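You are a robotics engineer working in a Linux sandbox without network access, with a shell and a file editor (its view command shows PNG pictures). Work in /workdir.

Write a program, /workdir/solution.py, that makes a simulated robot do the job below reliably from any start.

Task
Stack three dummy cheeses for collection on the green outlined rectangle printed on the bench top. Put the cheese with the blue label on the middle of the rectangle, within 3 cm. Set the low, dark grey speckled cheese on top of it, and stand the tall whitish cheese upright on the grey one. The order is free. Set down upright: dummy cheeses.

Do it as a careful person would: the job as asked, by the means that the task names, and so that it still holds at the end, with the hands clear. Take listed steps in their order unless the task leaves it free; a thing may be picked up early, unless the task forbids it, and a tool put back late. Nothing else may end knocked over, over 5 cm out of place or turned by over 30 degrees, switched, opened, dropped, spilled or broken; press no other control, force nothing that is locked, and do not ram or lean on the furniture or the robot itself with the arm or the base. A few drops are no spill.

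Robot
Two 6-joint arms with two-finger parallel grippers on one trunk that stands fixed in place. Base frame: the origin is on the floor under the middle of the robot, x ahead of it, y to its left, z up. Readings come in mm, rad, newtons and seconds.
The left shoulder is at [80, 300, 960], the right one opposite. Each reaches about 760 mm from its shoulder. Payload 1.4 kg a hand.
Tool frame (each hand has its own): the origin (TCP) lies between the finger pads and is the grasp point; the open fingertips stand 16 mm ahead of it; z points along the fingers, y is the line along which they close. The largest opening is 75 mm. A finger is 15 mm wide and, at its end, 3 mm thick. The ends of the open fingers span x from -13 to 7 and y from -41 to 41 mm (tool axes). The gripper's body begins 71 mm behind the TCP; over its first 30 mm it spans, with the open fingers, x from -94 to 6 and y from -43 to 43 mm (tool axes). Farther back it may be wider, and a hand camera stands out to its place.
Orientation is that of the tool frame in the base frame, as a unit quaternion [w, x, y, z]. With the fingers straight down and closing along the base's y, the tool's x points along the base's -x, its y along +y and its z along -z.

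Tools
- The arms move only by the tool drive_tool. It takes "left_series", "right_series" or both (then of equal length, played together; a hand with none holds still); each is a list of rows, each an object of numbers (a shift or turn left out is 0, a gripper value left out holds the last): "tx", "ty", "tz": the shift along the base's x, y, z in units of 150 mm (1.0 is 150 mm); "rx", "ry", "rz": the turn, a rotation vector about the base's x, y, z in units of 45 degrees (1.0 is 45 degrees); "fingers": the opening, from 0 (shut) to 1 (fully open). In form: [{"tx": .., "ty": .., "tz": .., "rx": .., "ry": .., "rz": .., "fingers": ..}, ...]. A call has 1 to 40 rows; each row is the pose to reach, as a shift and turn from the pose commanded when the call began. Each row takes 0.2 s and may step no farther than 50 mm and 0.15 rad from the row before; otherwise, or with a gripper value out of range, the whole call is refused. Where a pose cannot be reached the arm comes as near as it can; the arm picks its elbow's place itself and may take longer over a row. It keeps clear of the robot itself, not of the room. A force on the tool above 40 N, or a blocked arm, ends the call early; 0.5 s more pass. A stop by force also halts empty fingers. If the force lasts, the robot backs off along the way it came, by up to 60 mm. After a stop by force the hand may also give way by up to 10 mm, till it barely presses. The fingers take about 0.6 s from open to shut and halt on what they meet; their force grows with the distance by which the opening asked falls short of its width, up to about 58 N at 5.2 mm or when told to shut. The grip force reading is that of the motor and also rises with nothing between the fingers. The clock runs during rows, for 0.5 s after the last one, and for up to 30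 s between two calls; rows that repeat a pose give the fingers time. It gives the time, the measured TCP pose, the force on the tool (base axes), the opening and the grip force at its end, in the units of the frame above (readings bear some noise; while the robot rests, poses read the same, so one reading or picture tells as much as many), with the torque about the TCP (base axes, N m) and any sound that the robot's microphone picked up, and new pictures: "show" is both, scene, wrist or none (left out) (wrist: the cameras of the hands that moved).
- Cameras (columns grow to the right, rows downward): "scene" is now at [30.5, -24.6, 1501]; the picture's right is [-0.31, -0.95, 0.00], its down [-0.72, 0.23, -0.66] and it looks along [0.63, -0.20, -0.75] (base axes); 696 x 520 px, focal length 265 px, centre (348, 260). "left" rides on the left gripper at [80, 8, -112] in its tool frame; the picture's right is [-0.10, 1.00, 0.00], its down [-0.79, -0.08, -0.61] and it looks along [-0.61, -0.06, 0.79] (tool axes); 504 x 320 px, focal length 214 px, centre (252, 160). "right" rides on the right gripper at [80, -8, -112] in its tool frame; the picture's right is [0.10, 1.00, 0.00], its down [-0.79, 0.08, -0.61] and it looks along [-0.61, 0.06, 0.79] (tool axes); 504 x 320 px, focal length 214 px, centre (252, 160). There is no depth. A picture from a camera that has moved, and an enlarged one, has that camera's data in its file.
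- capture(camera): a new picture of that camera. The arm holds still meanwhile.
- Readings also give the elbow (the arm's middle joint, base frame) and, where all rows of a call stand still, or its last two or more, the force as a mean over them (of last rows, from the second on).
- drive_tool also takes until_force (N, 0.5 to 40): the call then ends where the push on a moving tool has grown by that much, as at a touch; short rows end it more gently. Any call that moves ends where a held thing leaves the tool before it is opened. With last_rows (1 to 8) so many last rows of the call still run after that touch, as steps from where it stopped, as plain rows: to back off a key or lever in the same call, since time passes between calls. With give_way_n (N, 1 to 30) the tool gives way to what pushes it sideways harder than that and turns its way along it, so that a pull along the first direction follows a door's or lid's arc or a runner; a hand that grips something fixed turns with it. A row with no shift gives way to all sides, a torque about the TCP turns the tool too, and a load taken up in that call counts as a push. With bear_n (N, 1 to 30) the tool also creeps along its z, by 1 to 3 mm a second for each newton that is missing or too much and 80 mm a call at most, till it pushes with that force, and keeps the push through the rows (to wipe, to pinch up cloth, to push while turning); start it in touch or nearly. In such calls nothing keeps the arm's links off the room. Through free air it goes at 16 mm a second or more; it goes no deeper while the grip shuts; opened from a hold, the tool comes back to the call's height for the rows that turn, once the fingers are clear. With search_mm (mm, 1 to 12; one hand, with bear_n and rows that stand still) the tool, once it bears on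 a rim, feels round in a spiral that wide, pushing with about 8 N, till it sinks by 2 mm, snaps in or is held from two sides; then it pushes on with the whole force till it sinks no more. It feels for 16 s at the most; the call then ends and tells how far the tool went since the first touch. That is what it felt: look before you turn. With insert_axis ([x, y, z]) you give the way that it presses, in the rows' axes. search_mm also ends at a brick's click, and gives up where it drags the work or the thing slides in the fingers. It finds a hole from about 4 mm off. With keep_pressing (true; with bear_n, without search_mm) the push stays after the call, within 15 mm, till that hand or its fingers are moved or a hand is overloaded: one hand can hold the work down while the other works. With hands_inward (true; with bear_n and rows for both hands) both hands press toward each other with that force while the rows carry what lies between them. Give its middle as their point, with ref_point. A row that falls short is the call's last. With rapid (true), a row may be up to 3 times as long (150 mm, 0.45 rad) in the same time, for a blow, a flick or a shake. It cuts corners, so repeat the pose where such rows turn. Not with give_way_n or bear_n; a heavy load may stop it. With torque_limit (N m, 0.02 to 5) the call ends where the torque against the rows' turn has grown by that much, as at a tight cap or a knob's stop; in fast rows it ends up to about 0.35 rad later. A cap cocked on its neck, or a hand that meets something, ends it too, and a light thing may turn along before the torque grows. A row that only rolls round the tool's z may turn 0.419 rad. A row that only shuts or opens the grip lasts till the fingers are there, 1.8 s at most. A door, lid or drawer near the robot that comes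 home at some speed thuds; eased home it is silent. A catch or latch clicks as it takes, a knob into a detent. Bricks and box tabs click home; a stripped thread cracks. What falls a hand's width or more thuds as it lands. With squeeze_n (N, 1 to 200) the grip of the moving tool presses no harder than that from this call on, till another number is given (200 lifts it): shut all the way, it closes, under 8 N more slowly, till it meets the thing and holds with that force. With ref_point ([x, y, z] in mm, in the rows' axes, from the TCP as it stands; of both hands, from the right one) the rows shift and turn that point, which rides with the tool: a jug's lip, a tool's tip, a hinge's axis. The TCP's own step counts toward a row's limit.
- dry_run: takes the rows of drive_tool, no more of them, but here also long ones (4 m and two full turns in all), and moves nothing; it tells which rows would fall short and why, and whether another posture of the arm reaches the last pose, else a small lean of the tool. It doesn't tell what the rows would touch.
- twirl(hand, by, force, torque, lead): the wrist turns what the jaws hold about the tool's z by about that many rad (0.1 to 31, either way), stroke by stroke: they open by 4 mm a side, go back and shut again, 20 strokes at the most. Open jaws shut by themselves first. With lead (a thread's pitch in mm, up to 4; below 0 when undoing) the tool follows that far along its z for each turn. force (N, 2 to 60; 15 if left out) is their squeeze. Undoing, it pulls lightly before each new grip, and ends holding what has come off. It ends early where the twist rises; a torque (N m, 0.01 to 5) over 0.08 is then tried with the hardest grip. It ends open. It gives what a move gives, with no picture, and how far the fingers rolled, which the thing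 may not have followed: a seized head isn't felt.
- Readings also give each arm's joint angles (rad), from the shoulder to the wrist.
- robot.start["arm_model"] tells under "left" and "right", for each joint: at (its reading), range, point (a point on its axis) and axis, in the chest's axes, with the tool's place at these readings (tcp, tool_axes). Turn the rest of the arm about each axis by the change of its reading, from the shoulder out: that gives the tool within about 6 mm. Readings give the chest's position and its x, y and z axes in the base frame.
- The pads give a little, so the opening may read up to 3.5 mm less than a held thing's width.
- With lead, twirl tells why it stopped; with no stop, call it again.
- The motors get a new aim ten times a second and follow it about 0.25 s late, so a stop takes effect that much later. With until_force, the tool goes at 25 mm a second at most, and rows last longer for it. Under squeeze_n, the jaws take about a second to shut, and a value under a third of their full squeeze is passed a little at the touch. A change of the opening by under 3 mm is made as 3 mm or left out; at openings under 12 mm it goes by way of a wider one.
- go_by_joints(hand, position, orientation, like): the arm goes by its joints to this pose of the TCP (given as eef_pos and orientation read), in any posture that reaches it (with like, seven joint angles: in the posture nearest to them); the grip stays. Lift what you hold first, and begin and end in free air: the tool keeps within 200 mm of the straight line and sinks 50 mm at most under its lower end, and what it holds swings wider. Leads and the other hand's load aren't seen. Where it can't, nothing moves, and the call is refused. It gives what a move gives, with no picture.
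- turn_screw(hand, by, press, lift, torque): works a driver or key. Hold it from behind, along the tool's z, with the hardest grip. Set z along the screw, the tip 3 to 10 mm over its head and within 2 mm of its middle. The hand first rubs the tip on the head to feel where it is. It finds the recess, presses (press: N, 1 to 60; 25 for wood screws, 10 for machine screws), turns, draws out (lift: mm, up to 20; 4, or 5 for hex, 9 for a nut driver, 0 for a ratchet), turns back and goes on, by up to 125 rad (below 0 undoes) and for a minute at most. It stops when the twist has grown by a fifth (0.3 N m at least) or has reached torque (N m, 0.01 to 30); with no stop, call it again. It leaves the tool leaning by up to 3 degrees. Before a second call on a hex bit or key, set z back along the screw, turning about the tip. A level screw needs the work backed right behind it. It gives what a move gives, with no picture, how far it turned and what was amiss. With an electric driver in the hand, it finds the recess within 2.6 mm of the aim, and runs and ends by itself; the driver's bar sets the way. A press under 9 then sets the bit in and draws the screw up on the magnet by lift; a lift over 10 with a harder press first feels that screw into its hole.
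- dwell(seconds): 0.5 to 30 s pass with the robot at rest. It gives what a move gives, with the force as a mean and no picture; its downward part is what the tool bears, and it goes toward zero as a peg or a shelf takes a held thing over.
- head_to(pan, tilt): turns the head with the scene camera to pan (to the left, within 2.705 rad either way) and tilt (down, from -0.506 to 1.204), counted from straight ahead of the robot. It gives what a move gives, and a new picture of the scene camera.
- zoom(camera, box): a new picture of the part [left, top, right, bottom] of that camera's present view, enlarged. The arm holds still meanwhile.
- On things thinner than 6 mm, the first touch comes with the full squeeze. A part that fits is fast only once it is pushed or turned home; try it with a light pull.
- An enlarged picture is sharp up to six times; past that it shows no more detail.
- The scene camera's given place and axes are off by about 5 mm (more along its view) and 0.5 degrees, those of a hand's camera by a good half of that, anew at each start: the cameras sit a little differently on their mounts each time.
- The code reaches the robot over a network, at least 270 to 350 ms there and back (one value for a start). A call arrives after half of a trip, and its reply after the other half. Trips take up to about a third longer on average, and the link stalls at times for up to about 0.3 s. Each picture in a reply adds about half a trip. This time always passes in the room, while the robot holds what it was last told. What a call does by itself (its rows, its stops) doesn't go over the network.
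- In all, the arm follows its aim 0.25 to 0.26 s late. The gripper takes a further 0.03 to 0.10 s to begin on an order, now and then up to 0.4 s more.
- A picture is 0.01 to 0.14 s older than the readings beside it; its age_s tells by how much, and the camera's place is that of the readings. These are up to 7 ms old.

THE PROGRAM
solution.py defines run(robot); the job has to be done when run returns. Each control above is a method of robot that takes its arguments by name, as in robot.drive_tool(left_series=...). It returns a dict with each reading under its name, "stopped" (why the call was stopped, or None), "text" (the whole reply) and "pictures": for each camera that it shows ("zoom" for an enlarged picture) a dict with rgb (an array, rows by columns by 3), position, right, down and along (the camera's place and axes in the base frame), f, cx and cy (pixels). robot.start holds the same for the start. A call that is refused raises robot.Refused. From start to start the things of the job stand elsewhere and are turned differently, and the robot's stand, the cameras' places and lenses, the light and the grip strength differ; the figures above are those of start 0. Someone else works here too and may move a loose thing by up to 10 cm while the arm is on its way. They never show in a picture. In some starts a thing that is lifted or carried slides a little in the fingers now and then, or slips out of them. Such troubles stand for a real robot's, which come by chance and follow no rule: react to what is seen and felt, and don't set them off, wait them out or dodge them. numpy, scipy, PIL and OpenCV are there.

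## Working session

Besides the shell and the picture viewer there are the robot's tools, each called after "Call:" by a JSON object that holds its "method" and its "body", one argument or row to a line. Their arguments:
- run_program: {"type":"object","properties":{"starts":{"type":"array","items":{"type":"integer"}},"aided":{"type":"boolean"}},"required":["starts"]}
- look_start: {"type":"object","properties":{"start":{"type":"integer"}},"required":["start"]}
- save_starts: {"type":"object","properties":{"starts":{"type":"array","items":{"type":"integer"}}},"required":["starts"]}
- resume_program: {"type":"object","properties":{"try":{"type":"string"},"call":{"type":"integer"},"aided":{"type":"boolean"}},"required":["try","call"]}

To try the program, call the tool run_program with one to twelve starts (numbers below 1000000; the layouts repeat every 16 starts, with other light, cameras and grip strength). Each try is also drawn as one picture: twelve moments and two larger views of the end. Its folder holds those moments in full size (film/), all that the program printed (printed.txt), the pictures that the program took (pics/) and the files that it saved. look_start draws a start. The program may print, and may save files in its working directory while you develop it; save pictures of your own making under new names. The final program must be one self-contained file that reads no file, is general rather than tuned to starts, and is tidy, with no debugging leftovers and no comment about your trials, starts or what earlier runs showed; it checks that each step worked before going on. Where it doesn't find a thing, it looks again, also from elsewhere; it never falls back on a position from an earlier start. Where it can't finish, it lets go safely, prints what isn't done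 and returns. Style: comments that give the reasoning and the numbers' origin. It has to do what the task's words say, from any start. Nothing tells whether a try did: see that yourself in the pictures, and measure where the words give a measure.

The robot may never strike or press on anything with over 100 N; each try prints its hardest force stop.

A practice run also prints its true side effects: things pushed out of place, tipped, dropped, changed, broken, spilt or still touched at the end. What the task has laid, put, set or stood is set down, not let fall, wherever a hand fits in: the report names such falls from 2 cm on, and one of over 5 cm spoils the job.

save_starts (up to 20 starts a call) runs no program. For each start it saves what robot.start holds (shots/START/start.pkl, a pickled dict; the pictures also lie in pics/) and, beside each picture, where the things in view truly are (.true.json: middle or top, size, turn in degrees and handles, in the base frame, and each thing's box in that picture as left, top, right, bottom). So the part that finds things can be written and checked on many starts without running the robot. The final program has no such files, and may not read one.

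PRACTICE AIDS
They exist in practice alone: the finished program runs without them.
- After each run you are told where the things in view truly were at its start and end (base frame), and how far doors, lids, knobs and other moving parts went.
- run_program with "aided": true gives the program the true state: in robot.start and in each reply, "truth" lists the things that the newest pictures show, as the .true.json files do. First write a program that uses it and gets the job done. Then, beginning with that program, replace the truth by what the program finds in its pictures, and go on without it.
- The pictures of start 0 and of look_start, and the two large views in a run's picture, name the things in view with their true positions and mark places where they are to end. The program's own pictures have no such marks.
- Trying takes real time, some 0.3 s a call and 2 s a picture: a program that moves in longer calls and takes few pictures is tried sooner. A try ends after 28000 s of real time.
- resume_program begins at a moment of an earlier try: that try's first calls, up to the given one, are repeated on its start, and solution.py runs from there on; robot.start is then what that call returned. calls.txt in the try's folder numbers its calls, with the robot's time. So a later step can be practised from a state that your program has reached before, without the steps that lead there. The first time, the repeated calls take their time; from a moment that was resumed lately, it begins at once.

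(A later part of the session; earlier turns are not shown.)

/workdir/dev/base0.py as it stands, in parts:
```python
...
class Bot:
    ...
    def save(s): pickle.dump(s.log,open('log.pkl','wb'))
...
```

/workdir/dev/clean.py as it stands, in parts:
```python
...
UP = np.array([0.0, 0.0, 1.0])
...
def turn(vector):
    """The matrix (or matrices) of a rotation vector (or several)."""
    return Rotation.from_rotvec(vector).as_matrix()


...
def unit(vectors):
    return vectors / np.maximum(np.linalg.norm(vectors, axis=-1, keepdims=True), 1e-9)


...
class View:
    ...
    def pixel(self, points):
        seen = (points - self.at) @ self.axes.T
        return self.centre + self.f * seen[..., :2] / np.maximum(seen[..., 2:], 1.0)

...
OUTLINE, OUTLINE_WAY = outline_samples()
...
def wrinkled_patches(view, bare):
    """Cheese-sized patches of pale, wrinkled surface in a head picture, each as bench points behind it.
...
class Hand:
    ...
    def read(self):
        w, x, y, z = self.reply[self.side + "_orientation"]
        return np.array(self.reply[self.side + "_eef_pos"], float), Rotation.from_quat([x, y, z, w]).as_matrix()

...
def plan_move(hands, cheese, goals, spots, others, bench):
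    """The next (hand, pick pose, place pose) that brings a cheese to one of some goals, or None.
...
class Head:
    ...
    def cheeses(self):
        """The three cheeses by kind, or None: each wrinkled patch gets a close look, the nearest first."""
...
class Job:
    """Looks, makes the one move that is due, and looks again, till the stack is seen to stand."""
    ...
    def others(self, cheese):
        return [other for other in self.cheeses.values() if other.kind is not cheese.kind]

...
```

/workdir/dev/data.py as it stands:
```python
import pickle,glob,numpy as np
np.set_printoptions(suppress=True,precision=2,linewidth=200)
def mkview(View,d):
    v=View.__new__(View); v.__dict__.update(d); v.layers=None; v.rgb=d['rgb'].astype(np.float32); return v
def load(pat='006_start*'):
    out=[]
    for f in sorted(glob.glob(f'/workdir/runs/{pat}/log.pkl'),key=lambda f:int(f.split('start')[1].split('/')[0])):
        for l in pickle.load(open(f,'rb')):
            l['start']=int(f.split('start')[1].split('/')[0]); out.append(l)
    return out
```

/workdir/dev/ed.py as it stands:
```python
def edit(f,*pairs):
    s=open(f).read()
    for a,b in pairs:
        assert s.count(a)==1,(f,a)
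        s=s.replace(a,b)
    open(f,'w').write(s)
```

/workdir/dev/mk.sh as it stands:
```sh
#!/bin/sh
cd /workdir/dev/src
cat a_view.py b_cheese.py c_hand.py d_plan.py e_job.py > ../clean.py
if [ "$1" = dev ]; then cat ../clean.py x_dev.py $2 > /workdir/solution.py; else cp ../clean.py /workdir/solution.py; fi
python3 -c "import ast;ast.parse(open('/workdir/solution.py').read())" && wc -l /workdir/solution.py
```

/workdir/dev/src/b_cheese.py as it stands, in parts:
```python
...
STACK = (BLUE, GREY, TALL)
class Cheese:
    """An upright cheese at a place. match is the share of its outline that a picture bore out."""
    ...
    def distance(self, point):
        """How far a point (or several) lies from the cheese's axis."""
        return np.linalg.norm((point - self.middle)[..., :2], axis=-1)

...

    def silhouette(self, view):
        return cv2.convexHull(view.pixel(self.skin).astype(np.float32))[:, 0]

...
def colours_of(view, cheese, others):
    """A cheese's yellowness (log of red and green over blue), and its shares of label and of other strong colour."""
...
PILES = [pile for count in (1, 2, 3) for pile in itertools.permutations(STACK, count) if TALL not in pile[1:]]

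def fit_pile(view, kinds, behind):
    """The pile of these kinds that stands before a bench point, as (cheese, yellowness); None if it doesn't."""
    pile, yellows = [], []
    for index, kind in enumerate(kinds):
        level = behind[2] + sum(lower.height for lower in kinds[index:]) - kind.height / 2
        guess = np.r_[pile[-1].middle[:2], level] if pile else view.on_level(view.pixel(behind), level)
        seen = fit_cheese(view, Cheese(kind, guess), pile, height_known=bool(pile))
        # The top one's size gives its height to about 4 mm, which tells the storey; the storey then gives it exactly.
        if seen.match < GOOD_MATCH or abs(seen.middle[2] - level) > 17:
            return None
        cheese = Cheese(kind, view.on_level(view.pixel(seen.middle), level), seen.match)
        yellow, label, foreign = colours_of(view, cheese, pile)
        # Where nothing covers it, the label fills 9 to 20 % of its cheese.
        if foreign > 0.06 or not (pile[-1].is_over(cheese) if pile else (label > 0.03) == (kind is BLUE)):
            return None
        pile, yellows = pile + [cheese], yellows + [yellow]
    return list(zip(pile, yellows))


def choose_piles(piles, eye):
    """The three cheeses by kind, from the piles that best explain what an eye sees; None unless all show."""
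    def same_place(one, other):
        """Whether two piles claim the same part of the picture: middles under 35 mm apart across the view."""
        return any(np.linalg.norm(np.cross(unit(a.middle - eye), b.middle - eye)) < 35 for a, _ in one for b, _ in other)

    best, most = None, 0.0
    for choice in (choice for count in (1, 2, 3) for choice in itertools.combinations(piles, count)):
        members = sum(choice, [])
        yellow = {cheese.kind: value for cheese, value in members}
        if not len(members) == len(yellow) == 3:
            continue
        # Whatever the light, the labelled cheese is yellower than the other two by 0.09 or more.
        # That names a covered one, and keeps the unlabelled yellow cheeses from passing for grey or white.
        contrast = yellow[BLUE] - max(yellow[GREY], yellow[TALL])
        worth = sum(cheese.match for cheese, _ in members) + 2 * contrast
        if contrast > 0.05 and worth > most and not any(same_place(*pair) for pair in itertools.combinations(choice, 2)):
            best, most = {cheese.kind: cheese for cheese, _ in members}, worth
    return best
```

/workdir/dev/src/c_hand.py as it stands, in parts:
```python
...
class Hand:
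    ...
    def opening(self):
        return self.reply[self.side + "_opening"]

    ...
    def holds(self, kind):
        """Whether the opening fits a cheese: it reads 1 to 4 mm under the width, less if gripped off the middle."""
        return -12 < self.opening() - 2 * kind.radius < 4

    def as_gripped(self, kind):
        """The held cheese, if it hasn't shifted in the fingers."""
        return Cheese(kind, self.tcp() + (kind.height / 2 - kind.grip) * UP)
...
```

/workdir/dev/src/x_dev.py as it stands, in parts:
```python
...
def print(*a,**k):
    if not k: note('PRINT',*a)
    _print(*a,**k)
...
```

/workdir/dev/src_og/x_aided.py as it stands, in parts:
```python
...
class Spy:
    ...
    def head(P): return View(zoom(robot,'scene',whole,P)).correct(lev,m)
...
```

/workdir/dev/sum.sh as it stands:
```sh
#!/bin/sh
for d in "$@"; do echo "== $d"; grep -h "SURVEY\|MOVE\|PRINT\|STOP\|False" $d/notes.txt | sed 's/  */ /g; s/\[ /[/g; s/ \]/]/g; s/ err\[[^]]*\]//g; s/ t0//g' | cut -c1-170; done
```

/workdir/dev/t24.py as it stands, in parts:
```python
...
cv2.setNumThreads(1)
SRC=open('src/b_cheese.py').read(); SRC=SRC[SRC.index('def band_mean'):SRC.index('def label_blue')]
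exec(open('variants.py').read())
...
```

```bash
cd /workdir/dev; d=$(ls -d /workdir/*/015_start37); sh sum.sh $d; awk '$1>=84 && $1<=104' $d/notes.txt | cut -c1-190
```

```text
== /workdir/runs/015_start37
23 SURVEY 7 blue [35.8 134.3 18.] q0.55| grey [-85.2 144.2 17.] q0.51| tall [-13.6 255.8 29.] q0.48|
23 MOVE blue left [600.7 67.9 952.7] [-33.2 44.] [611.9 73.2 952.7] [-32.3 44.] reach [43.5 36.]
48 SURVEY 12 blue [45.2 139.9 18.] q0.52| grey [-85.2 144.2 17.] q0.52| tall [34.8 310.6 29.] q0.52|
48 MOVE tall left [599.7 244.1 965.7] [-5.9 52.] [611.3 148.3 965.7] [-65.4 52.] reach [114.1 28.8]
74 SURVEY 16 blue [45.1 139.9 18.] q0.51| grey [-85.1 144.2 17.] q0.52| tall [45.8 219.3 29.] q0.47|
74 MOVE blue left [610.1 73.4 952.7] [-2.4 48.] [564.9 -66.5 952.7] [-26. 48.] reach [43.4 24.5]
100 SURVEY 21 blue [-2.2 1.8 18.] q0.56| grey [-65.1 142. 17.] q0.55| tall [45.9 219.2 29.] q0.49|
100 MOVE grey right [499.8 75.6 952.7] [40.5 46.] [562.8 -64.7 988.7] [25.1 46.] reach [55. 58.9]
130 SURVEY 26 grey [1. 2.2 53.] q0.53| blue [-2.2 1.5 18.] q0.53| tall [45.4 218.9 29.] q0.55|
130 MOVE tall left [610.3 152.4 965.7] [-15. 58.] [565.9 -64.3 1035.7] [-35.8 58.] reach [113.1 33.]
141 STOP stopped in row 8 (left hand): the held thing left the tool; the commanded pose is now the measured one ["left joints allow a turn about the tool's z of: [1.92, -
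141 PRINT Looking again, because a move was stopped in row 8 (left hand): the held thing left the tool.
147 SURVEY 31 grey [1. 2.2 53.] q0.53| blue [-2.2 1.5 18.] q0.54| tall [21.6 132.7 29.] q0.47|
147 MOVE tall left [586.5 66.2 965.7] [-23.9 58.] [565.9 -64.3 1035.7] [-35.8 58.] reach [107. 33.]
176 SURVEY 37 tall [-0.8 3.4 99.] q0.61| grey [2.8 1.5 53.] q0.51| blue [-2. 1.7 18.] q0.47|
84       to [608.9  77.  976.2] off [-1.5  1.2  9.2] trim [ 1.7  0.8 12. ] z 985.4 F [-12.9, 7.1, -6.1] 56.6
85       to [564.9 -66.5 976.2] off [-0.9  4.7 11.7] trim [ 1.3  1.4 12. ] z 987.9 F [-5.6, 5.9, -2.7] 56.6
86    sight blue q0.57 vs guess [ 3.4 -0.2 -2.9] vs true [ 2.7 -0.9  6.2] vs tcp [ 3.4 -0.2 -6.9] tilt 1
87       to [563.1 -65.4 964.5] off [-1.   4.4 -1.6] trim [ 1.3  1.4 12. ] z 962.9 F [1.5, -1.3, 0.2] 56.6
88       to [563.1 -65.4 964.5] off [-0.4  0.8  2.7] trim [ 2.1 -2.2 13.3] z 967.2 F [-9.1, 8.1, -5.5] 56.6
89    sight blue q0.61 vs guess [ 1.   0.1 -0.1] vs true [ 2.8 -1.3  6.6] vs tcp [ 3.1 -0.  -6.9] tilt 1
90       to [562.4 -65.2 959.5] off [ 1.3 -1.   3. ] trim [ 2.3 -2.8 11.1] z 962.6 F [7.5, -5.0, 1.9] 56.6
90    touch_down 955.5
91       to [563.  -66.4 959.5] off [ 1.4 -0.4  3. ] trim [ 1.3 -2.   8.7] z 962.5 F [8.1, -5.2, 1.8] 56.6
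92       to [563.  -66.4 957. ] off [ 1.9 -0.5  5.2] trim [ 1.3 -2.   8.7] z 962.2 F [7.2, -5.0, 2.6] 56.6
93       to [563.  -66.4 961. ] off [ 1.8 -0.6  1.2] trim [ 1.3 -2.   8.7] z 962.2 F [-1.7, 1.4, -2.3] 56.6
93    touched 6.6
94    fingers 74.6
95       to [ 496.2  -33.9 1027.9] off [ 5.  -1.6  4.3] trim [ 1.3 -2.   8.7] z 1032.2 F [4.9, -3.5, 1.9] 74.6
96       to [ 460.   300.  1100.7] off [ 2.3  0.1 -5.2] trim [0. 0. 0.] z 1095.5 F [0.1, 0.1, -1.5] 74.6
100 SURVEY 21 blue [-2.2  1.8 18. ] q0.56 err[-0.2 -0.2  0. ] t0| grey [-65.1 142.   17. ] q0.55 err[-0.1  0.6  0. ] t0| tall [ 45.9 219.2  29. ] q0.49 err[0.4 1.5 0. ] t0|
100 MOVE grey right [499.8  75.6 952.7] [40.5 46. ] [562.8 -64.7 988.7] [25.1 46. ] reach [55.  58.9]
101       to [ 445.1   28.8 1022.2] off [-3.9 -1.9  1. ] trim [0. 0. 0.] z 1023.2 F [-3.9, -3.4, -1.7] 74.9
102    sight grey q0.44 vs guess [1.3 1.4 1.7] vs true [1.7 1.9 1.7] vs tcp [ 77.1   3.8 -73.8] tilt 0
103       to [ 460.1   43.5 1004.8] off [-4.7 -1.9  0.9] trim [0. 0. 0.] z 1005.7 F [-6.1, -4.9, -2.6] 74.9
104       to [475.2  56.4 985.7] off [-0.9 -0.4  0.3] trim [ 3.8  1.5 -0.7] z 986.0 F [-4.7, -4.6, -1.0] 74.9
```

View /workdir/runs/016_start104/film.png

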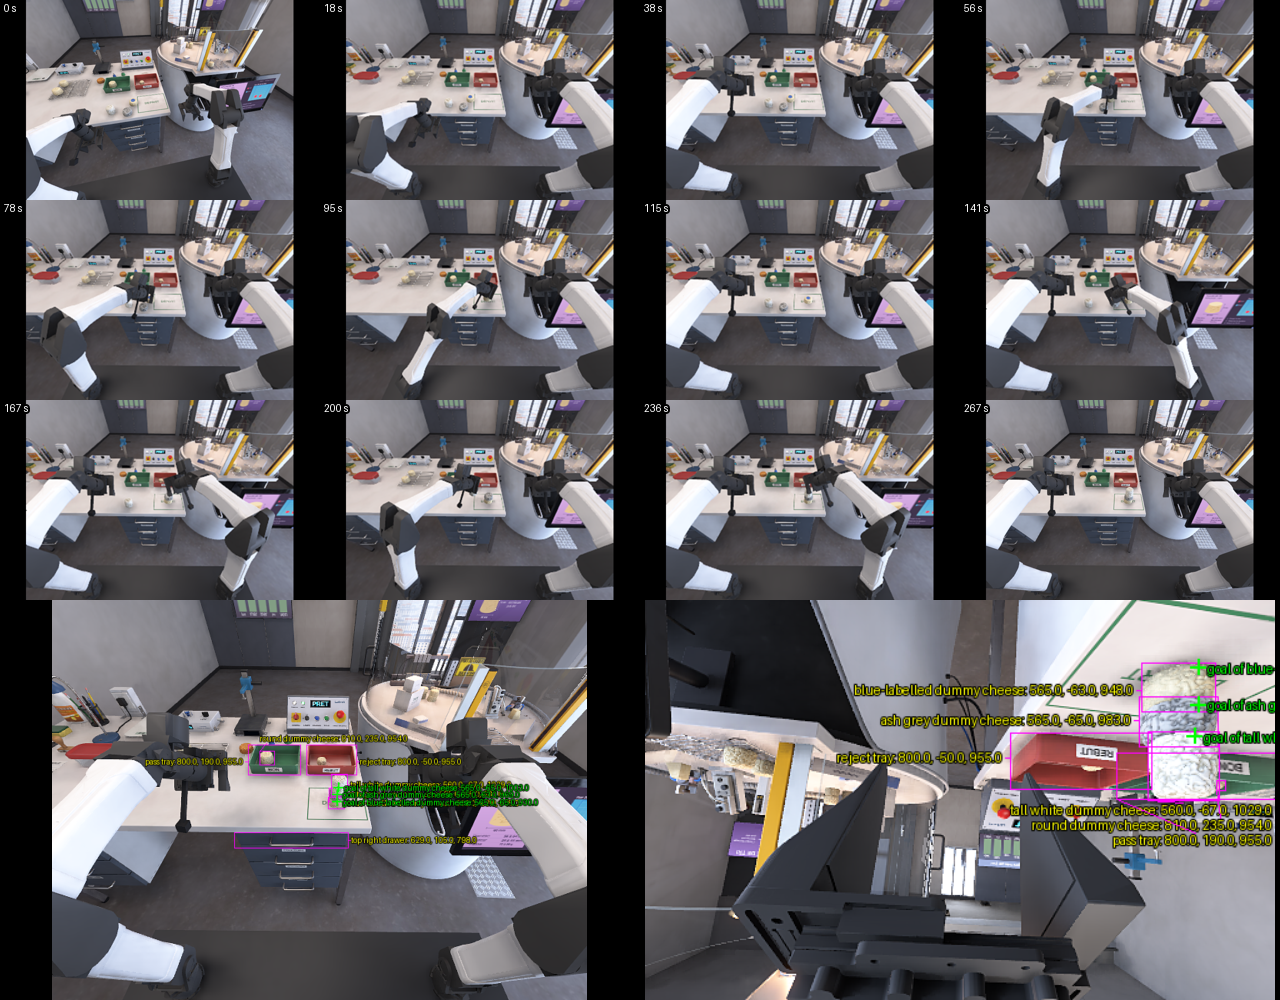

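```bash
cd /workdir/runs; for f in $(grep -l "held thing left" */notes.txt); do echo "== $f"; grep -B3 -A3 "STOP.*held thing left" $f | grep -v "STOP\|PRINT" | sed 's/  */ /g; s/F \[[^]]*\]//; s/trim \[[^]]*\]//' | cut -c1-110 | sed -n '2,5p'; done 2>&1 | head -120
```

```text
== 008_start14/notes.txt
== 009_start17/notes.txt
74 to [ 583.2 -10.4 1004.4] off [0.7 2.8 1.7]  z 1006.1  56.5
75 sight grey q0.39 vs guess [-6.6 0.3 -3.4] vs true [-4. -2.3 9.8] vs tcp [-6.6 0.3 -8.4] tilt 1
76 to [ 624.9 -108.8 1007.7] off [ 0.5 13.8 -10.1]  z 997.7  41.0
77 fingers 74.9
== 009_start24/notes.txt
60 to [491.2 113.3 965.6] off [0.8 0.6 0.6]  z 966.2  74.9
61 fingers 58.6
62 to [491.3 114.1 983.2] off [ 1.1 -0.8 2.2]  z 985.4  52.2
63 to [492.6 114.3 983.2] off [1.2 0.5 1.7]  z 984.9  52.2
== 009_start26/notes.txt
72 to [ 542.1 22.1 1012. ] off [-0.1 0. 0.2]  z 1012.2  57.5
73 sight grey q0.54 vs guess [-5. 1.3 -0.9] vs true [ 0.3 -1.9 4.8] vs tcp [-5. 1.3 -5.9] tilt 1
74 to [ 577. -73.2 1012.8] off [6.8 3.1 1.4]  z 1014.3  45.6
75 fingers 74.8
== 014_start17/notes.txt
49 to [606.7 -54.2 945.8] off [-1.1 0.6 1.7]  z 947.5  74.9
50 fingers 59.0
51 to [606. -53.6 999.4] off [ 0.5 -0.8 1. ]  z 1000.4  19.8
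52 fingers 74.5
== 015_start34/notes.txt
170 to [ 510.8 -247.3 960.1] off [2.2 0.1 0.8]  z 960.9  75.0
171 fingers 48.6
172 to [ 512.5 -247.1 977.4] off [ 1.1 -0.3 6.5]  z 983.9  44.0
173 to [ 513.7 -247.2 977.4] off [-2.5 0.6 7.1]  z 984.5  44.0
== 015_start37/notes.txt
139 fingers 48.5
140 to [610.4 153.2 986.9] off [ 0.3 -0.6 -2.3]  z 984.6  48.5
141 to [588.7 46.8 986.9] off [ 2.9 6.3 18.3]  z 1005.2  18.5
142 fingers 74.6
== 015_start38/notes.txt
170 to [ 627.5 -246.2 972.9] off [ 2.1 -2.2 0.7]  z 973.5  75.0
171 fingers 48.3
172 to [ 630. -246.2 1059.8] off [-1.4 -0.1 15.3]  z 1075.1  18.3
173 fingers 75.0
== 015_start41/notes.txt
97 fingers 57.0
98 to [479.6 -22.5 970.4] off [1.4 1.1 2.7]  z 973.1  57.0
99 to [504.4 -63.1 970.4] off [3.9 3.4 6.9]  z 977.3  30.3
100 fingers 75.0
== 015_start46/notes.txt
89 to [ 478.6 -111. 946.5] off [-0.7 -1. 0.4]  z 946.9  75.0
90 fingers 56.5
91 to [ 477.6 -111.2 964.3] off [ 3.1 0.4 16.8]  z 981.1  40.7
92 fingers 74.5
```

```bash
cd /workdir/runs; for f in 009_start24 015_start34; do echo "== $f"; grep -B2 -A26 "STOP.*held thing left" $f/notes.txt | sed 's/  */ /g; s/F \[[^]]*\]//; s/trim \[[^]]*\]//' | cut -c1-135; done; grep -h "STOP.*held thing left" */notes.txt | head -2 | cut -c1-700
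```

```text
== 009_start24
60 to [491.2 113.3 965.6] off [0.8 0.6 0.6]  z 966.2  74.9
61 fingers 58.6
62 STOP stopped in row 4 (right hand): the held thing left the tool; the commanded pose is now the measured one ["right joints allow a 
62 to [491.3 114.1 983.2] off [ 1.1 -0.8 2.2]  z 985.4  52.2
63 to [492.6 114.3 983.2] off [1.2 0.5 1.7]  z 984.9  52.2
64 to [496.3 104.2 983.2] off [5.1 6.2 2.1]  z 985.3  52.2
65 sight grey q0.45 vs guess [ -6. 0.3 -18.7] vs true [ 0.8 8.8 11.8] vs tcp [ -6. 0.3 -23.7] tilt 0
66 to [500.2 107.3 982.7] off [-1.4 4.1 1.7]  z 984.3  52.2
67 to [500.2 107.3 982.7] off [ 0.3 -0.1 1.8]  z 984.4  52.2
68 sight grey q0.47 vs guess [-1. -0.2 0.8] vs true [ 0.8 9.1 11.6] vs tcp [ -5.9 0.2 -23. ] tilt 0
69 to [500.5 107.8 976.9] off [2.1 0.9 7.4]  z 984.3  52.2
70 to [500.5 107.8 976.9] off [ 5.9 -0.7 7.6]  z 984.5  52.2
71 to [500.5 107.8 976.9] off [ 5.5 -0.5 7.3]  z 984.2  52.2
72 to [500.5 107.8 976.9] off [ 3.7 -0.4 7.4]  z 984.3  52.2
72 touch_down [500.5 107.8 972.9]
73 to [502.9 109.5 974.4] off [ 0.4 -0.3 9.7]  z 984.1  52.2
74 to [502.9 109.5 971.9] off [ 0.4 0.3 12.4]  z 984.3  52.2
75 to [502.9 109.5 969.4] off [ 0.3 0.3 14.2]  z 983.6  52.2
76 to [502.9 109.5 966.9] off [ 0.3 -0.1 17.2]  z 984.1  52.2
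77 to [502.9 109.5 964.4] off [ 0.3 0. 19.1]  z 983.5  52.2
78 to [502.9 109.5 961.9] off [ 0.5 -0. 21.6]  z 983.5  52.2
79 to [502.9 109.5 959.4] off [ 1.6 0.2 24.2]  z 983.6  52.2
80 to [502.9 109.5 956.9] off [ 1.9 0.6 26.7]  z 983.6  52.2
81 to [502.9 109.5 972.9] off [-3. 0.2 10.9]  z 983.8  52.2
81 touched [-0. -0.1 10.9]
81 PRINT Looking again, because the right hand ended 3 mm from its goal (stopped in row 4 (right hand): the held thing left the tool; t
82 fingers 74.9
83 to [ 450.1 60.6 1042.4] off [ -9.7 -1.7 -16.6]  z 1025.8  74.9
84 to [ 460. -300. 1102.8] off [ 0.1 0.2 -4.8]  z 1098.0  74.9
== 015_start34
170 to [ 510.8 -247.3 960.1] off [2.2 0.1 0.8]  z 960.9  75.0
171 fingers 48.6
172 STOP stopped in row 5 (right hand): the held thing left the tool; the commanded pose is now the measured one ["right joints allow a
172 to [ 512.5 -247.1 977.4] off [ 1.1 -0.3 6.5]  z 983.9  44.0
172 PRINT Looking again, because a move was stopped in row 5 (right hand): the held thing left the tool.
173 to [ 513.7 -247.2 977.4] off [-2.5 0.6 7.1]  z 984.5  44.0
174 to [ 510.6 -246.2 977.4] off [-0.5 -0.3 6.7]  z 984.1  44.0
175 sight tall q0.59 vs guess [ -9.9 -0.4 -22.9] vs true [-0.9 -1.7 3. ] vs tcp [ -9.9 -0.4 -28.9] tilt 0
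176 to [ 519.7 -244.7 990.4] off [-3.3 -0.5 8.7]  z 999.1  44.0
177 to [ 519.7 -244.7 990.4] off [-1.1 0.1 4.2]  z 994.6  44.0
178 sight tall q0.60 vs guess [ 1.2 -0.3 -0.4] vs true [ 0.6 -1.3 1.8] vs tcp [ -7.9 -0.7 -29.6] tilt 0
179 to [ 518.8 -244.5 985.6] off [-0. -0.1 2.7]  z 988.3  44.0
179 touch_down 981.6
180 to [ 518.8 -244.6 985.3] off [-0.2 -0. 0. ]  z 985.3  44.0
181 to [ 518.8 -244.6 982.8] off [0.2 0.1 1.1]  z 983.9  44.0
182 to [ 518.8 -244.6 980.3] off [2.9 0.2 3.2]  z 983.5  44.0
183 to [ 518.8 -244.6 982.3] off [3. 0. 1.2]  z 983.5  44.0
183 touched 1.9
184 fingers 75.0
185 to [ 454.9 -252.2 1058.9] off [ 5.3 -0.5 -8.3]  z 1050.6  75.0
186 to [ 460. -300. 1093.2] off [ 1.7 2.4 -3.5]  z 1089.7  75.0
189 SURVEY 41 grey [ 1.8 3.4 53. ] q0.54 err[ 1.8 -0.6 0. ] t0| blue [ 0.6 3.8 18. ] q0.56 err[ 0.6 -0.2 0. ] t0| tall [-55.9 -77.5 29.
189 MOVE tall right [ 513.8 -245.5 958.2] [ 6.8 40. ] [ 571.6 -164.6 1028.2] [14.8 40. ] reach [139.8 39.6]
190 to [ 450. -253.2 1034.8] off [ 0.6 -1.6 1.3]  z 1036.1  75.0
191 sight tall q0.50 vs guess [ 0.9 -0.2 1.4] vs true [ 1.6 -0.5 1.4] vs tcp [ 64.6 1.9 -82.6] tilt 0
192 to [ 468.5 -251.2 1015.1] off [-0.8 -1.1 4.6]  z 1019.7  75.0
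193 to [ 486. -249.1 994. ] off [ 0.5 -0.1 0.8]  z 994.8  75.0
194 sight tall q0.58 vs guess [-0.7 0.3 0.7] vs true [ 0.9 -0.2 2.1] vs tcp [ 27.6 0.6 -40.5] tilt 0
195 to [ 496.4 -247.5 981.6] off [-0. -0.2 1.1]  z 982.7  75.0
76 STOP stopped in row 7 (right hand): the held thing left the tool; the commanded pose is now the measured one ["right joints allow a turn about the tool's z of: [2.094, -2.094]", 'stopped in row 7 (right hand): the held thing left the tool; the commanded pose is now the measured one']
62 STOP stopped in row 4 (right hand): the held thing left the tool; the commanded pose is now the measured one ["right joints allow a turn about the tool's z of: [2.094, -2.094]", 'stopped in row 4 (right hand): the held thing left the tool; the commanded pose is now the measured one']
```

```bash
cd /workdir/dev; cat t22.py; export OMP_NUM_THREADS=1; for p in '00[5-9]*' '01[0-5]*'; do python3 t22.py "$p" 2>&1 | cut -c1-150; done
```

```text
# shifts of cheeses that the hand did not move
import glob,re,numpy as np,sys
np.set_printoptions(suppress=True,precision=0)
for f in sorted(glob.glob('../runs/'+sys.argv[1]+'/notes.txt')):
    prev=None; mv=None; mark=None
    for l in open(f):
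        if ' MOVE ' in l:
            mv=l.split()[2]; last=mv; pick=np.array(re.search(r'\[(.*?)\]',l).group(1).split(),float); mark=pick-prev[mv]
        if 'PRINT' in l and 'not where' in l: mv=None; why=l.split('because')[1].strip()
        if 'SURVEY' in l:
            cur={k:np.array(v.split(),float) for k,v in re.findall(r'(blue|grey|tall) \[(.*?)\]',l)}
            if prev:
                any_=False
                for k in cur:
                    d=cur[k]-prev[k]
                    if k!=mv and np.linalg.norm(d)>8:
                        p=mark+cur[k]; any_=True
                        print(f.split('/')[2],l.split()[0],k,'target',last,'rel',prev[k][:2],'by',d[:2],round(np.linalg.norm(d)),'to',p[:2],'feet',round(np.hypot(p[0]-60,p[1]+300)),round(np.hypot(p[0]-60,p[1]-300)))
                if mv is None and not any_: print(f.split('/')[2],l.split()[0],'FALSE ALARM',why)
            prev=cur
008_start25 49 grey target blue rel [-87. 138.] by [27. 46.] 54 to [500.  16.] feet 542 524
008_start29 33 blue target blue rel [ -4. 131.] by [-73. -45.] 86 to [494. -84.] feet 485 580
008_start6 31 blue target blue rel [-54.  55.] by [ 33. -88.] 94 to [ 545. -208.] feet 493 702
009_start17 33 blue target blue rel [-40.  90.] by [-17. -77.] 79 to [ 565. -101.] feet 543 645
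009_start21 63 grey target grey rel [-86. 144.] by [ 14. -95.] 96 to [493. -22.] feet 515 539
009_start39 59 grey target grey rel [-84. 148.] by [ 40. -77.] 87 to [580. -43.] feet 581 623
009_start39 94 blue target grey rel [4. 3.] by [ 18. -25.] 31 to [ 646. -135.] feet 609 730
009_start39 94 grey target grey rel [-44.  70.] by [15. -4.] 16 to [596. -47.] feet 593 638
009_start4 35 blue target blue rel [ 13. 179.] by [ -4. -79.] 79 to [569.  32.] feet 608 576
014_start17 31 grey target tall rel [-48.  73.] by [ 33. -10.] 35 to [608. -51.] feet 602 651
014_start17 31 tall target tall rel [-48.  65.] by [ 11. 216.] 219 to [586. 167.] feet 704 543
014_start17 41 FALSE ALARM the grey cheese is not where it was.
014_start17 56 blue target grey rel [3. 4.] by [ 8. -5.] 10 to [ 634. -114.] feet 603 708
014_start17 56 tall target grey rel [-36. 281.] by [ -14. -220.] 223 to [573. -52.] feet 570 622
014_start17 63 grey target tall rel [-48.  73.] by [ 29. -14.] 33 to [604. -55.] feet 596 649
014_start17 63 tall target tall rel [-50.  61.] by [ 13. 220.] 223 to [586. 167.] feet 704 543
014_start17 79 tall target grey rel [-36. 281.] by [ -12. -213.] 216 to [574. -46.] feet 574 620
014_start17 85 FALSE ALARM the tall cheese is not where it was.
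014_start17 91 FALSE ALARM the tall cheese is not where it was.
014_start17 98 grey target tall rel [-49.  72.] by [32. -6.] 32 to [606. -47.] feet 602 647
014_start17 98 tall target tall rel [-48.  68.] by [ 12. 212.] 216 to [586. 167.] feet 704 543
015_start31 124 grey target blue rel [194. 577.] by [-168. -505.] 532 to [655. -43.] feet 648 686
015_start37 48 tall target blue rel [-14. 256.] by [48. 55.] 73 to [600. 244.] feet 766 543
015_start37 100 grey target blue rel [-85. 144.] by [20. -2.] 20 to [500.  76.] feet 578 494
015_start41 29 tall target tall rel [-15. 256.] by [ 30. -45.] 54 to [581.  52.] feet 628 577
015_start43 66 grey target grey rel [-78. 151.] by [22. 83.] 86 to [513. 118.] feet 616 488
```

```bash
cd /workdir/dev; sh sum.sh ../runs/015_start31; cat t21.py
```

```text
== ../runs/015_start31
23 SURVEY 8 blue [-71.8 88.3 18.] q0.60| grey [-82.6 175.3 17.] q0.50| tall [-27.6 255.8 29.] q0.55|
23 MOVE blue right [556.8 -26.3 944.6] [58.8 44.] [548.5 -84.7 944.6] [23.8 44.] reach [49.4 103.4]
49 SURVEY 12 blue [-85.3 31.5 18.] q0.57| grey [-82.6 175.4 17.] q0.50| tall [-27.4 255.8 29.] q0.54|
49 MOVE grey right [545.9 60.8 944.6] [36.6 44.] [610.4 -69.2 944.6] [22.7 44.] reach [37.7 47.]
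93 SURVEY 25 blue [-85.4 31.5 18.] q0.57| tall [-27.7 255.8 29.] q0.55| grey [194.1 576.8 17.] q0.25|
93 MOVE blue right [543.2 -83.1 944.6] [24.2 44.] [628.6 -114.6 944.6] [18.1 44.] reach [107.1 46.2]
124 SURVEY 31 blue [-0.8 3.7 18.] q0.55| grey [26.3 72. 17.] q0.61| tall [-27.8 255.9 29.] q0.56|
124 MOVE grey right [654.9 -42.7 944.6] [33.4 50.] [568.4 45.3 944.6] [34.2 50.] reach [20.2 54.3]
153 SURVEY 36 blue [-0.7 3.7 18.] q0.55| grey [-60.5 162.6 17.] q0.52| tall [-27.7 255.8 29.] q0.54|
153 MOVE grey right [568.1 48. 944.6] [34.4 46.] [627.9 -110.9 980.6] [18.4 46.] reach [36.6 38.3]
181 SURVEY 43 grey [-1.3 1.3 53.] q0.48| blue [-0.4 3.5 18.] q0.53| tall [-27.7 255.8 29.] q0.58|
181 MOVE tall left [600.9 141.2 957.6] [-16.4 36.] [568.3 65.3 957.6] [-24.8 36.] reach [42.9 45.]
206 SURVEY 48 grey [-1.2 1.2 53.] q0.49| blue [-0.3 3.5 18.] q0.58| tall [-63.4 179.6 29.] q0.58|
206 MOVE tall right [565.2 65. 957.6] [35.8 52.] [627.3 -113.4 1027.6] [18.2 52.] reach [49.1 41.1]
232 SURVEY 56 tall [-0.1 1.5 99.] q0.57| grey [0.4 0.8 53.] q0.54| blue [-0.5 3.5 18.] q0.55|
# replay the logged surveys
import sys
exec(open(sys.argv[1]).read())
from data import *
from multiprocessing import Pool
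K=dict(blue=BLUE,grey=GREY,tall=TALL)
_cp=choose_piles; LAST=[0,0]; cv2.setNumThreads(1)
def choose_piles(p,e): LAST[:]=list(p),_cp(p,e); return LAST[1]
def one(f):
    L=[l for l in pickle.load(open(f,'rb')) if l['tag']=='head' and l['true']]
    S=[]
    for l in L:
        if S and l['n']==S[-1][-1]['n']+1: S[-1].append(l)
        else: S.append([l])
    out=[]
    for s in S:
        h=Head(None); h.mark_axes,h.mark=s[0]['mark']; V=[mkview(View,l['view']) for l in s]
        h.overview=lambda:V[0]; it=iter(V[1:]); h.look=lambda p:next(it)
        try: c=h.cheeses()
        except StopIteration: c=LAST[1]
        T=s[-1]['true']; N={v:k for k,v in K.items()}
        for p in LAST[0]:
            d=[min(np.linalg.norm(q.middle-T[k]) for k in K if (k=='tall')==(q.kind is TALL)) for q,_ in p]
            if max(d)>8: print('  false pile',f.split('/')[-2],s[0]['n'],[(N[q.kind],round(float(q.match),2),round(e)) for (q,_),e in zip(p,d)])
        if not c: print('FAIL',f,s[0]['n']); continue
        for k in K: out.append((c[K[k]].match,np.linalg.norm(c[K[k]].middle-s[-1]['true'][k]),f.split('/')[-2],s[0]['n'],k))
    return out
R=sum(Pool(2).map(one,sorted(glob.glob(f'/workdir/runs/{sys.argv[2]}/log.pkl'))),[])
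print(len(R),'match',np.percentile([r[0] for r in R],[0,1,5,50]),'err',np.nanpercentile([r[1] for r in R],[50,95,99,100]))
print([(round(float(r[0]),2),*r[2:]) for r in sorted(R)[:6]])
print([(round(float(r[1]),1),*r[2:]) for r in sorted(R,key=lambda r:-r[1])[:4]])
```

```bash
cd /workdir/dev; awk '$1>=62 && $1<=93' ../runs/015_start31/notes.txt | sed 's/  */ /g; s/F \[[^]]*\]//; s/trim \[[^]]*\]//' | cut -c1-230; cat > t30.py <<'E'
import sys
exec(open('clean.py').read())
from data import *
from PIL import Image
L=[l for l in pickle.load(open(f'/workdir/runs/{sys.argv[1]}/log.pkl','rb')) if l['tag']=='head' and int(sys.argv[2])<=l['n']<=int(sys.argv[3])]
print([l['n'] for l in L],L[0]['true'],L[-1]['true'])
axes,mark=L[0]['mark']
v=mkview(View,L[0]['view']); P=wrinkled_patches(v,mark+0.7*OUTLINE@axes.T)
im=[l['view']['rgb'].copy() for l in L]
for p in P:
    for q in v.pixel(p): cv2.circle(im[0],tuple(np.rint(q).astype(int).tolist()),3,(255,0,0),-1)
im=(im+[im[0]*0]*4)[:4]
Image.fromarray(np.vstack([np.hstack(im[:2]),np.hstack(im[2:4])])).save('pics/a.png')
E
python3 t30.py 015_start31 70 93
```

```text
62 sight grey q0.45 vs guess [-3.1 -0.6 0.9] vs true [ 0.3 -4.4 5. ] vs tcp [-3.1 -0.6 -4.1] tilt 1
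63 to [ 610.4 -69.2 1001.6] off [1.3 2.3 6.1]  z 1007.7  58.2
64 sight grey q0.53 vs guess [-1.6 -0.4 -0.3] vs true [ 2.4 -4.3 3.8] vs tcp [-1.6 -0.4 -5.3] tilt 1
65 to [611.2 -68.4 953.9] off [-0.4 2.1 -1.1]  z 952.9  58.2
66 to [611.2 -68.4 953.9] off [-0.3 1.9 -1.1]  z 952.9  58.2
67 sight grey q0.26 vs guess [ 2.6 -0.4 -1.1] vs true [ 6.3 -4. 2.8] vs tcp [ 1.5 -0.8 -6.5] tilt 2
68 to [609.4 -68.7 949.8] off [ 1.6 -0. 1.1]  z 950.9  58.2
68 touch_down 945.8
69 to [610.7 -68.2 948.2] off [ 0.3 -0.2 1.6]  z 949.8  58.2
70 to [610.7 -68.2 950.2] off [0.4 0.5 0.4]  z 950.6  58.2
70 touched 4.8
71 fingers 74.9
72 to [ 546.6 -95. 1022.1] off [ 6.7 -0.8 9.4]  z 1031.5  74.9
73 to [ 460. -300. 1092.6] off [ 2.9 1.6 -0.1]  z 1092.5  74.9
82 to [ 460. -300. 1202.6] off [ 2.3 2.3 -5. ]  z 1197.6  74.9
83 to [ 460. 300. 1202.6] off [ 0.6 -0.3 -6.1]  z 1196.5  74.9
93 SURVEY 25 blue [-85.4 31.5 18. ] q0.57 err[-0.3 0.6 0. ] t0| tall [-27.7 255.8 29. ] q0.55 err[-0.3 0.8 0. ] t0| grey [194.1 576.8 17. ] q0.25 err[216.2 528.9 0. ] t0|
93 MOVE blue right [543.2 -83.1 944.6] [24.2 44. ] [ 628.6 -114.6 944.6] [18.1 44. ] reach [107.1 46.2]
[74, 75, 76, 77, 78, 79, 80, 81, 85, 86, 87, 88, 89, 90, 91, 92, 93] {'blue': array([543.54, -83.74, 940.56]), 'grey': array([606.52, -66.65, 939.56]), 'tall': array([601.22, 140.34, 951.56])} {'blue': array([543.54, -83.74, 940.56]), 'grey': array([606.52, -66.65, 939.56]), 'tall': array([601.22, 140.34, 951.56])}Traceback (most recent call last):
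  File "/workdir/dev/t30.py", line 13, in <module>
    Image.fromarray(np.vstack([np.hstack(im[:2]),np.hstack(im[2:4])])).save('pics/a.png')
    ~~~~~~~~~~~~~~~~~~~~~~~~~~~~~~~~~~~~~~~~~~~~~~~~~~~~~~~~~~~~~~~~~~~~~~~^^^^^^^^^^^^^^
    fp = builtins.open(filename, "w+b")
FileNotFoundError: [Errno 2] No such file or directory: 'pics/a.png'
```

```bash
cd /workdir/dev; sed -i "s#'pics/a.png'#'/workdir/pics/a.png'#" t30.py; mkdir -p /workdir/pics; python3 t30.py 015_start31 70 93 >/dev/null
```

```text
(no output)
```

View /workdir/pics/a.png

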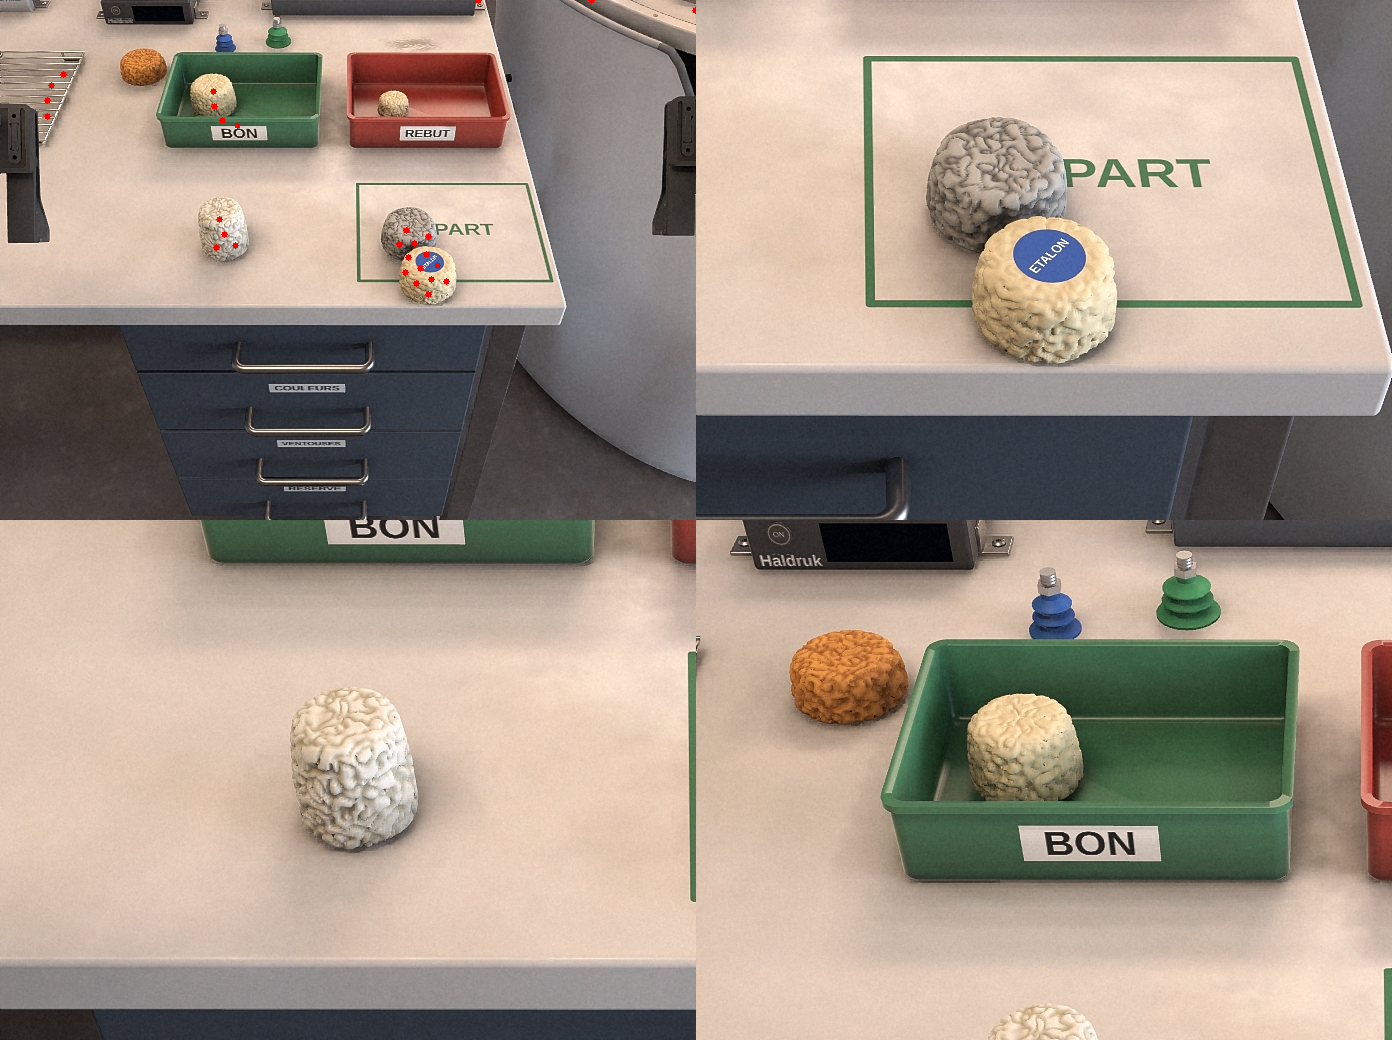

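```bash
cd /workdir/dev; cat src/x_scramble.py; cat ed.py; export OMP_NUM_THREADS=1 OPENBLAS_NUM_THREADS=1; time python3 t21.py clean.py '015*' 2>&1 | cut -c1-220 | tail -30; ls ../runs/*/log.pkl | wc -l
```

```text
# dev only: first put two cheeses at awkward places
_next=Job.next_move
def _scramble(j):
    G['k']=G.get('k',0)+1
    if G['k']>2: return _next(j)
    rng=np.random.default_rng(int(j.head.mark[0]*1000)+G['k'])
    ahead=max([j.head.mark_axes[:,1],-j.head.mark_axes[:,1]],key=lambda a:a[0]); left=np.cross(UP,ahead)
    for _ in range(60):
        c=j.cheeses[STACK[rng.integers(3)]]; o=j.others(c)[rng.integers(2)]
        if c.kind is G.get('kind'): continue
        p=j.head.mark+rng.choice([-46,-80,0,46])*ahead+rng.choice([70,70,30,105,140])*left if G['k']==1 else j.cheeses[G['kind']].middle+rng.uniform(64,78)*heading(rng.uniform(0,6.3))
        p[2]=c.middle[2]; r=p-j.head.mark
        if not(-82<r@ahead<80 and r@left>-70 and all(q.distance(p)>63 for q in j.others(c))): continue
        plan=plan_move(j.hands,c,p[None],np.zeros((0,3)),j.others(c),j.bench)
        if plan: G['kind']=c.kind; return c,*plan
    return _next(j)
Job.next_move=_scramble
def edit(f,*pairs):
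    s=open(f).read()
    for a,b in pairs:
        assert s.count(a)==1,(f,a)
        s=s.replace(a,b)
    open(f,'w').write(s)
  false pile 015_start37 175 [('grey', 0.33, 38)]
  false pile 015_start37 175 [('tall', 0.25, 78)]
  false pile 015_start37 175 [('tall', 0.26, 70)]
  false pile 015_start37 175 [('tall', 0.25, 35), ('blue', 0.46, 0)]
  false pile 015_start37 175 [('tall', 0.27, 37), ('grey', 0.41, 2)]
  false pile 015_start37 175 [('grey', 0.27, 64), ('blue', 0.53, 77)]
  false pile 015_start37 175 [('grey', 0.24, 64)]
  false pile 015_start43 147 [('grey', 0.28, 26), ('blue', 0.45, 0)]
  false pile 015_start43 147 [('tall', 0.28, 97)]
  false pile 015_start43 147 [('tall', 0.31, 93), ('blue', 0.45, 1)]
  false pile 015_start43 147 [('tall', 0.31, 93), ('grey', 0.42, 3)]
  false pile 015_start43 175 [('grey', 0.33, 79)]
  false pile 015_start43 175 [('grey', 0.4, 111)]
  false pile 015_start43 175 [('tall', 0.29, 112)]
  false pile 015_start43 175 [('grey', 0.26, 66), ('blue', 0.57, 78)]
  false pile 015_start43 175 [('tall', 0.29, 34), ('blue', 0.52, 1)]
  false pile 015_start43 175 [('grey', 0.25, 65), ('blue', 0.57, 78)]
  false pile 015_start46 152 [('tall', 0.29, 239)]
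  false pile 015_start46 152 [('tall', 0.26, 256), ('blue', 0.42, 1)]
  false pile 015_start46 152 [('tall', 0.27, 255), ('grey', 0.37, 3)]
  false pile 015_start46 182 [('grey', 0.3, 66)]
  false pile 015_start46 182 [('grey', 0.29, 88)]
  false pile 015_start46 182 [('grey', 0.33, 90)]
  false pile 015_start46 182 [('tall', 0.26, 72)]
  false pile 015_start46 182 [('tall', 0.26, 38), ('blue', 0.39, 0)]
  false pile 015_start46 182 [('grey', 0.29, 88)]
  false pile 015_start46 182 [('grey', 0.3, 66)]
216 match [0.37 0.39 0.42 0.53] err [0.74 1.94 2.99 3.39]
[(0.37, '015_start38', 176, 'tall'), (0.38, '015_start35', 94, 'grey'), (0.39, '015_start34', 46, 'blue'), (0.39, '015_start41', 85, 'grey'), (0.39, '015_start35', 62, 'grey'), (0.4, '015_start36', 48, 'grey')]
[(3.4, '015_start31', 231, 'grey'), (3.2, '015_start36', 160, 'grey'), (3.0, '015_start35', 226, 'grey'), (2.8, '015_start32', 186, 'grey')]
57
real	2m56.691s
user	4m52.536s
sys	0m1.279s
```

```bash
cd /workdir/dev; cp -r src src_v16; python3 - <<'E'
from ed import edit
edit('src/b_cheese.py',
('''def fit_pile(view, kinds, behind):
    """The pile of these kinds that stands before a bench point, as (cheese, yellowness); None if it doesn't."""
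''','''def fit_pile(view, kinds, behind, others):
    """The pile of these kinds that stands before a bench point, as (cheese, yellowness); None if it doesn't."""
'''),
("Cheese(kind, guess), pile, height_known","Cheese(kind, guess), pile + others, height_known"),
("colours_of(view, cheese, pile)\n","colours_of(view, cheese, pile + others)\n"),
('''def choose_piles(piles, eye):
    """The three cheeses by kind, from the piles that best explain what an eye sees; None unless all show."""
    def same_place(one, other):
        """Whether two piles claim the same part of the picture: middles under 35 mm apart across the view."""
        return any(np.linalg.norm(np.cross(unit(a.middle - eye), b.middle - eye)) < 35 for a, _ in one for b, _ in other)

''','''def piles_in(view, patch):
    """The piles that may stand in a patch. The surest may hide part of another, so the rest is searched again."""
    piles, known = [], []
    while new := [pile for behind in patch for kinds in PILES
                  if len(kinds) + len(known) <= 3 and (pile := fit_pile(view, kinds, behind, known))]:
        piles += new
        known += [cheese for cheese, _ in max(new, key=lambda pile: sum(cheese.match for cheese, _ in pile))]
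        patch = [behind for behind in patch if not any(cheese.in_line(view.at, behind) for cheese in known)]
    return piles


def choose_piles(piles, eye):
    """The three cheeses by kind, from the piles that best explain what an eye sees; None unless all show."""
    def clash(one, other):
        """Whether two piles claim the same part of the picture, or of the bench (beyond 6 mm of error)."""
        return any(a.in_line(eye, b.middle) or a.distance(b.middle) < a.radius + b.radius - 6
                   for a, _ in one for b, _ in other)

'''),
("not any(same_place(*pair) for","not any(clash(*pair) for"),
('''    def silhouette(self, view):''','''    def in_line(self, eye, point):
        """Whether an eye sees a point nearer to this cheese's middle than it could see another's."""
        return np.linalg.norm(np.cross(unit(point - eye), self.middle - eye)) < 22

    def silhouette(self, view):'''),
)
edit('src/c_hand.py',
('''        """Whether the opening fits a cheese: it reads 1 to 4 mm under the width, less if gripped off the middle."""
        return -12 < self.opening() - 2 * kind.radius < 4
''','''        """Whether the opening fits a cheese: it reads 1 to 4 mm under the width, less if gripped off the middle."""
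        # After a slip, the fingers may have shut again on the top of the cheese where it landed.
        slipped = "left the tool" in (self.reply.get("stopped") or "")
        return -12 < self.opening() - 2 * kind.radius < 4 and not slipped
'''))
E
cat > src/x_hide.py <<'E'

# dev only: first put one cheese right before another
_next=Job.next_move; _sure=SURE_MATCH; SURE_MATCH=2
def _scramble(j):
    global SURE_MATCH
    SURE_MATCH=_sure
    G['k']=G.get('k',0)+1
    if G['k']>3: return _next(j)
    rng=np.random.default_rng(int(j.head.mark[0]*1000)+G['k'])
    ahead=max([j.head.mark_axes[:,1],-j.head.mark_axes[:,1]],key=lambda a:a[0]); left=np.cross(UP,ahead)
    for _ in range(150):
        c=j.cheeses[STACK[rng.choice([0,1,2,2])]]; o=j.others(c)[rng.integers(2)]
        if c.kind is G.get('kind'): continue
        d=unit((j.head.whole.at-o.middle)*[1,1,0])*rng.choice([1,1,-1])
        p=o.middle+rng.uniform(c.radius+o.radius+4,c.radius+o.radius+16)*(turn(rng.uniform(-.6,.6)*UP)@d)
        p[2]=c.middle[2]; r=p-j.head.mark
        if not(-82<r@ahead<90 and r@left>-70 and all(q.distance(p)>q.radius+c.radius+3 for q in j.others(c))): continue
        plan=plan_move(j.hands,c,p[None],np.zeros((0,3)),j.others(c),j.bench)
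        if plan: G['kind']=c.kind; return c,*plan
    G['k']=9
    return _next(j)
Job.next_move=_scramble
E
./mk.sh dev x_hide.py
```

```text
1272 /workdir/solution.py
```

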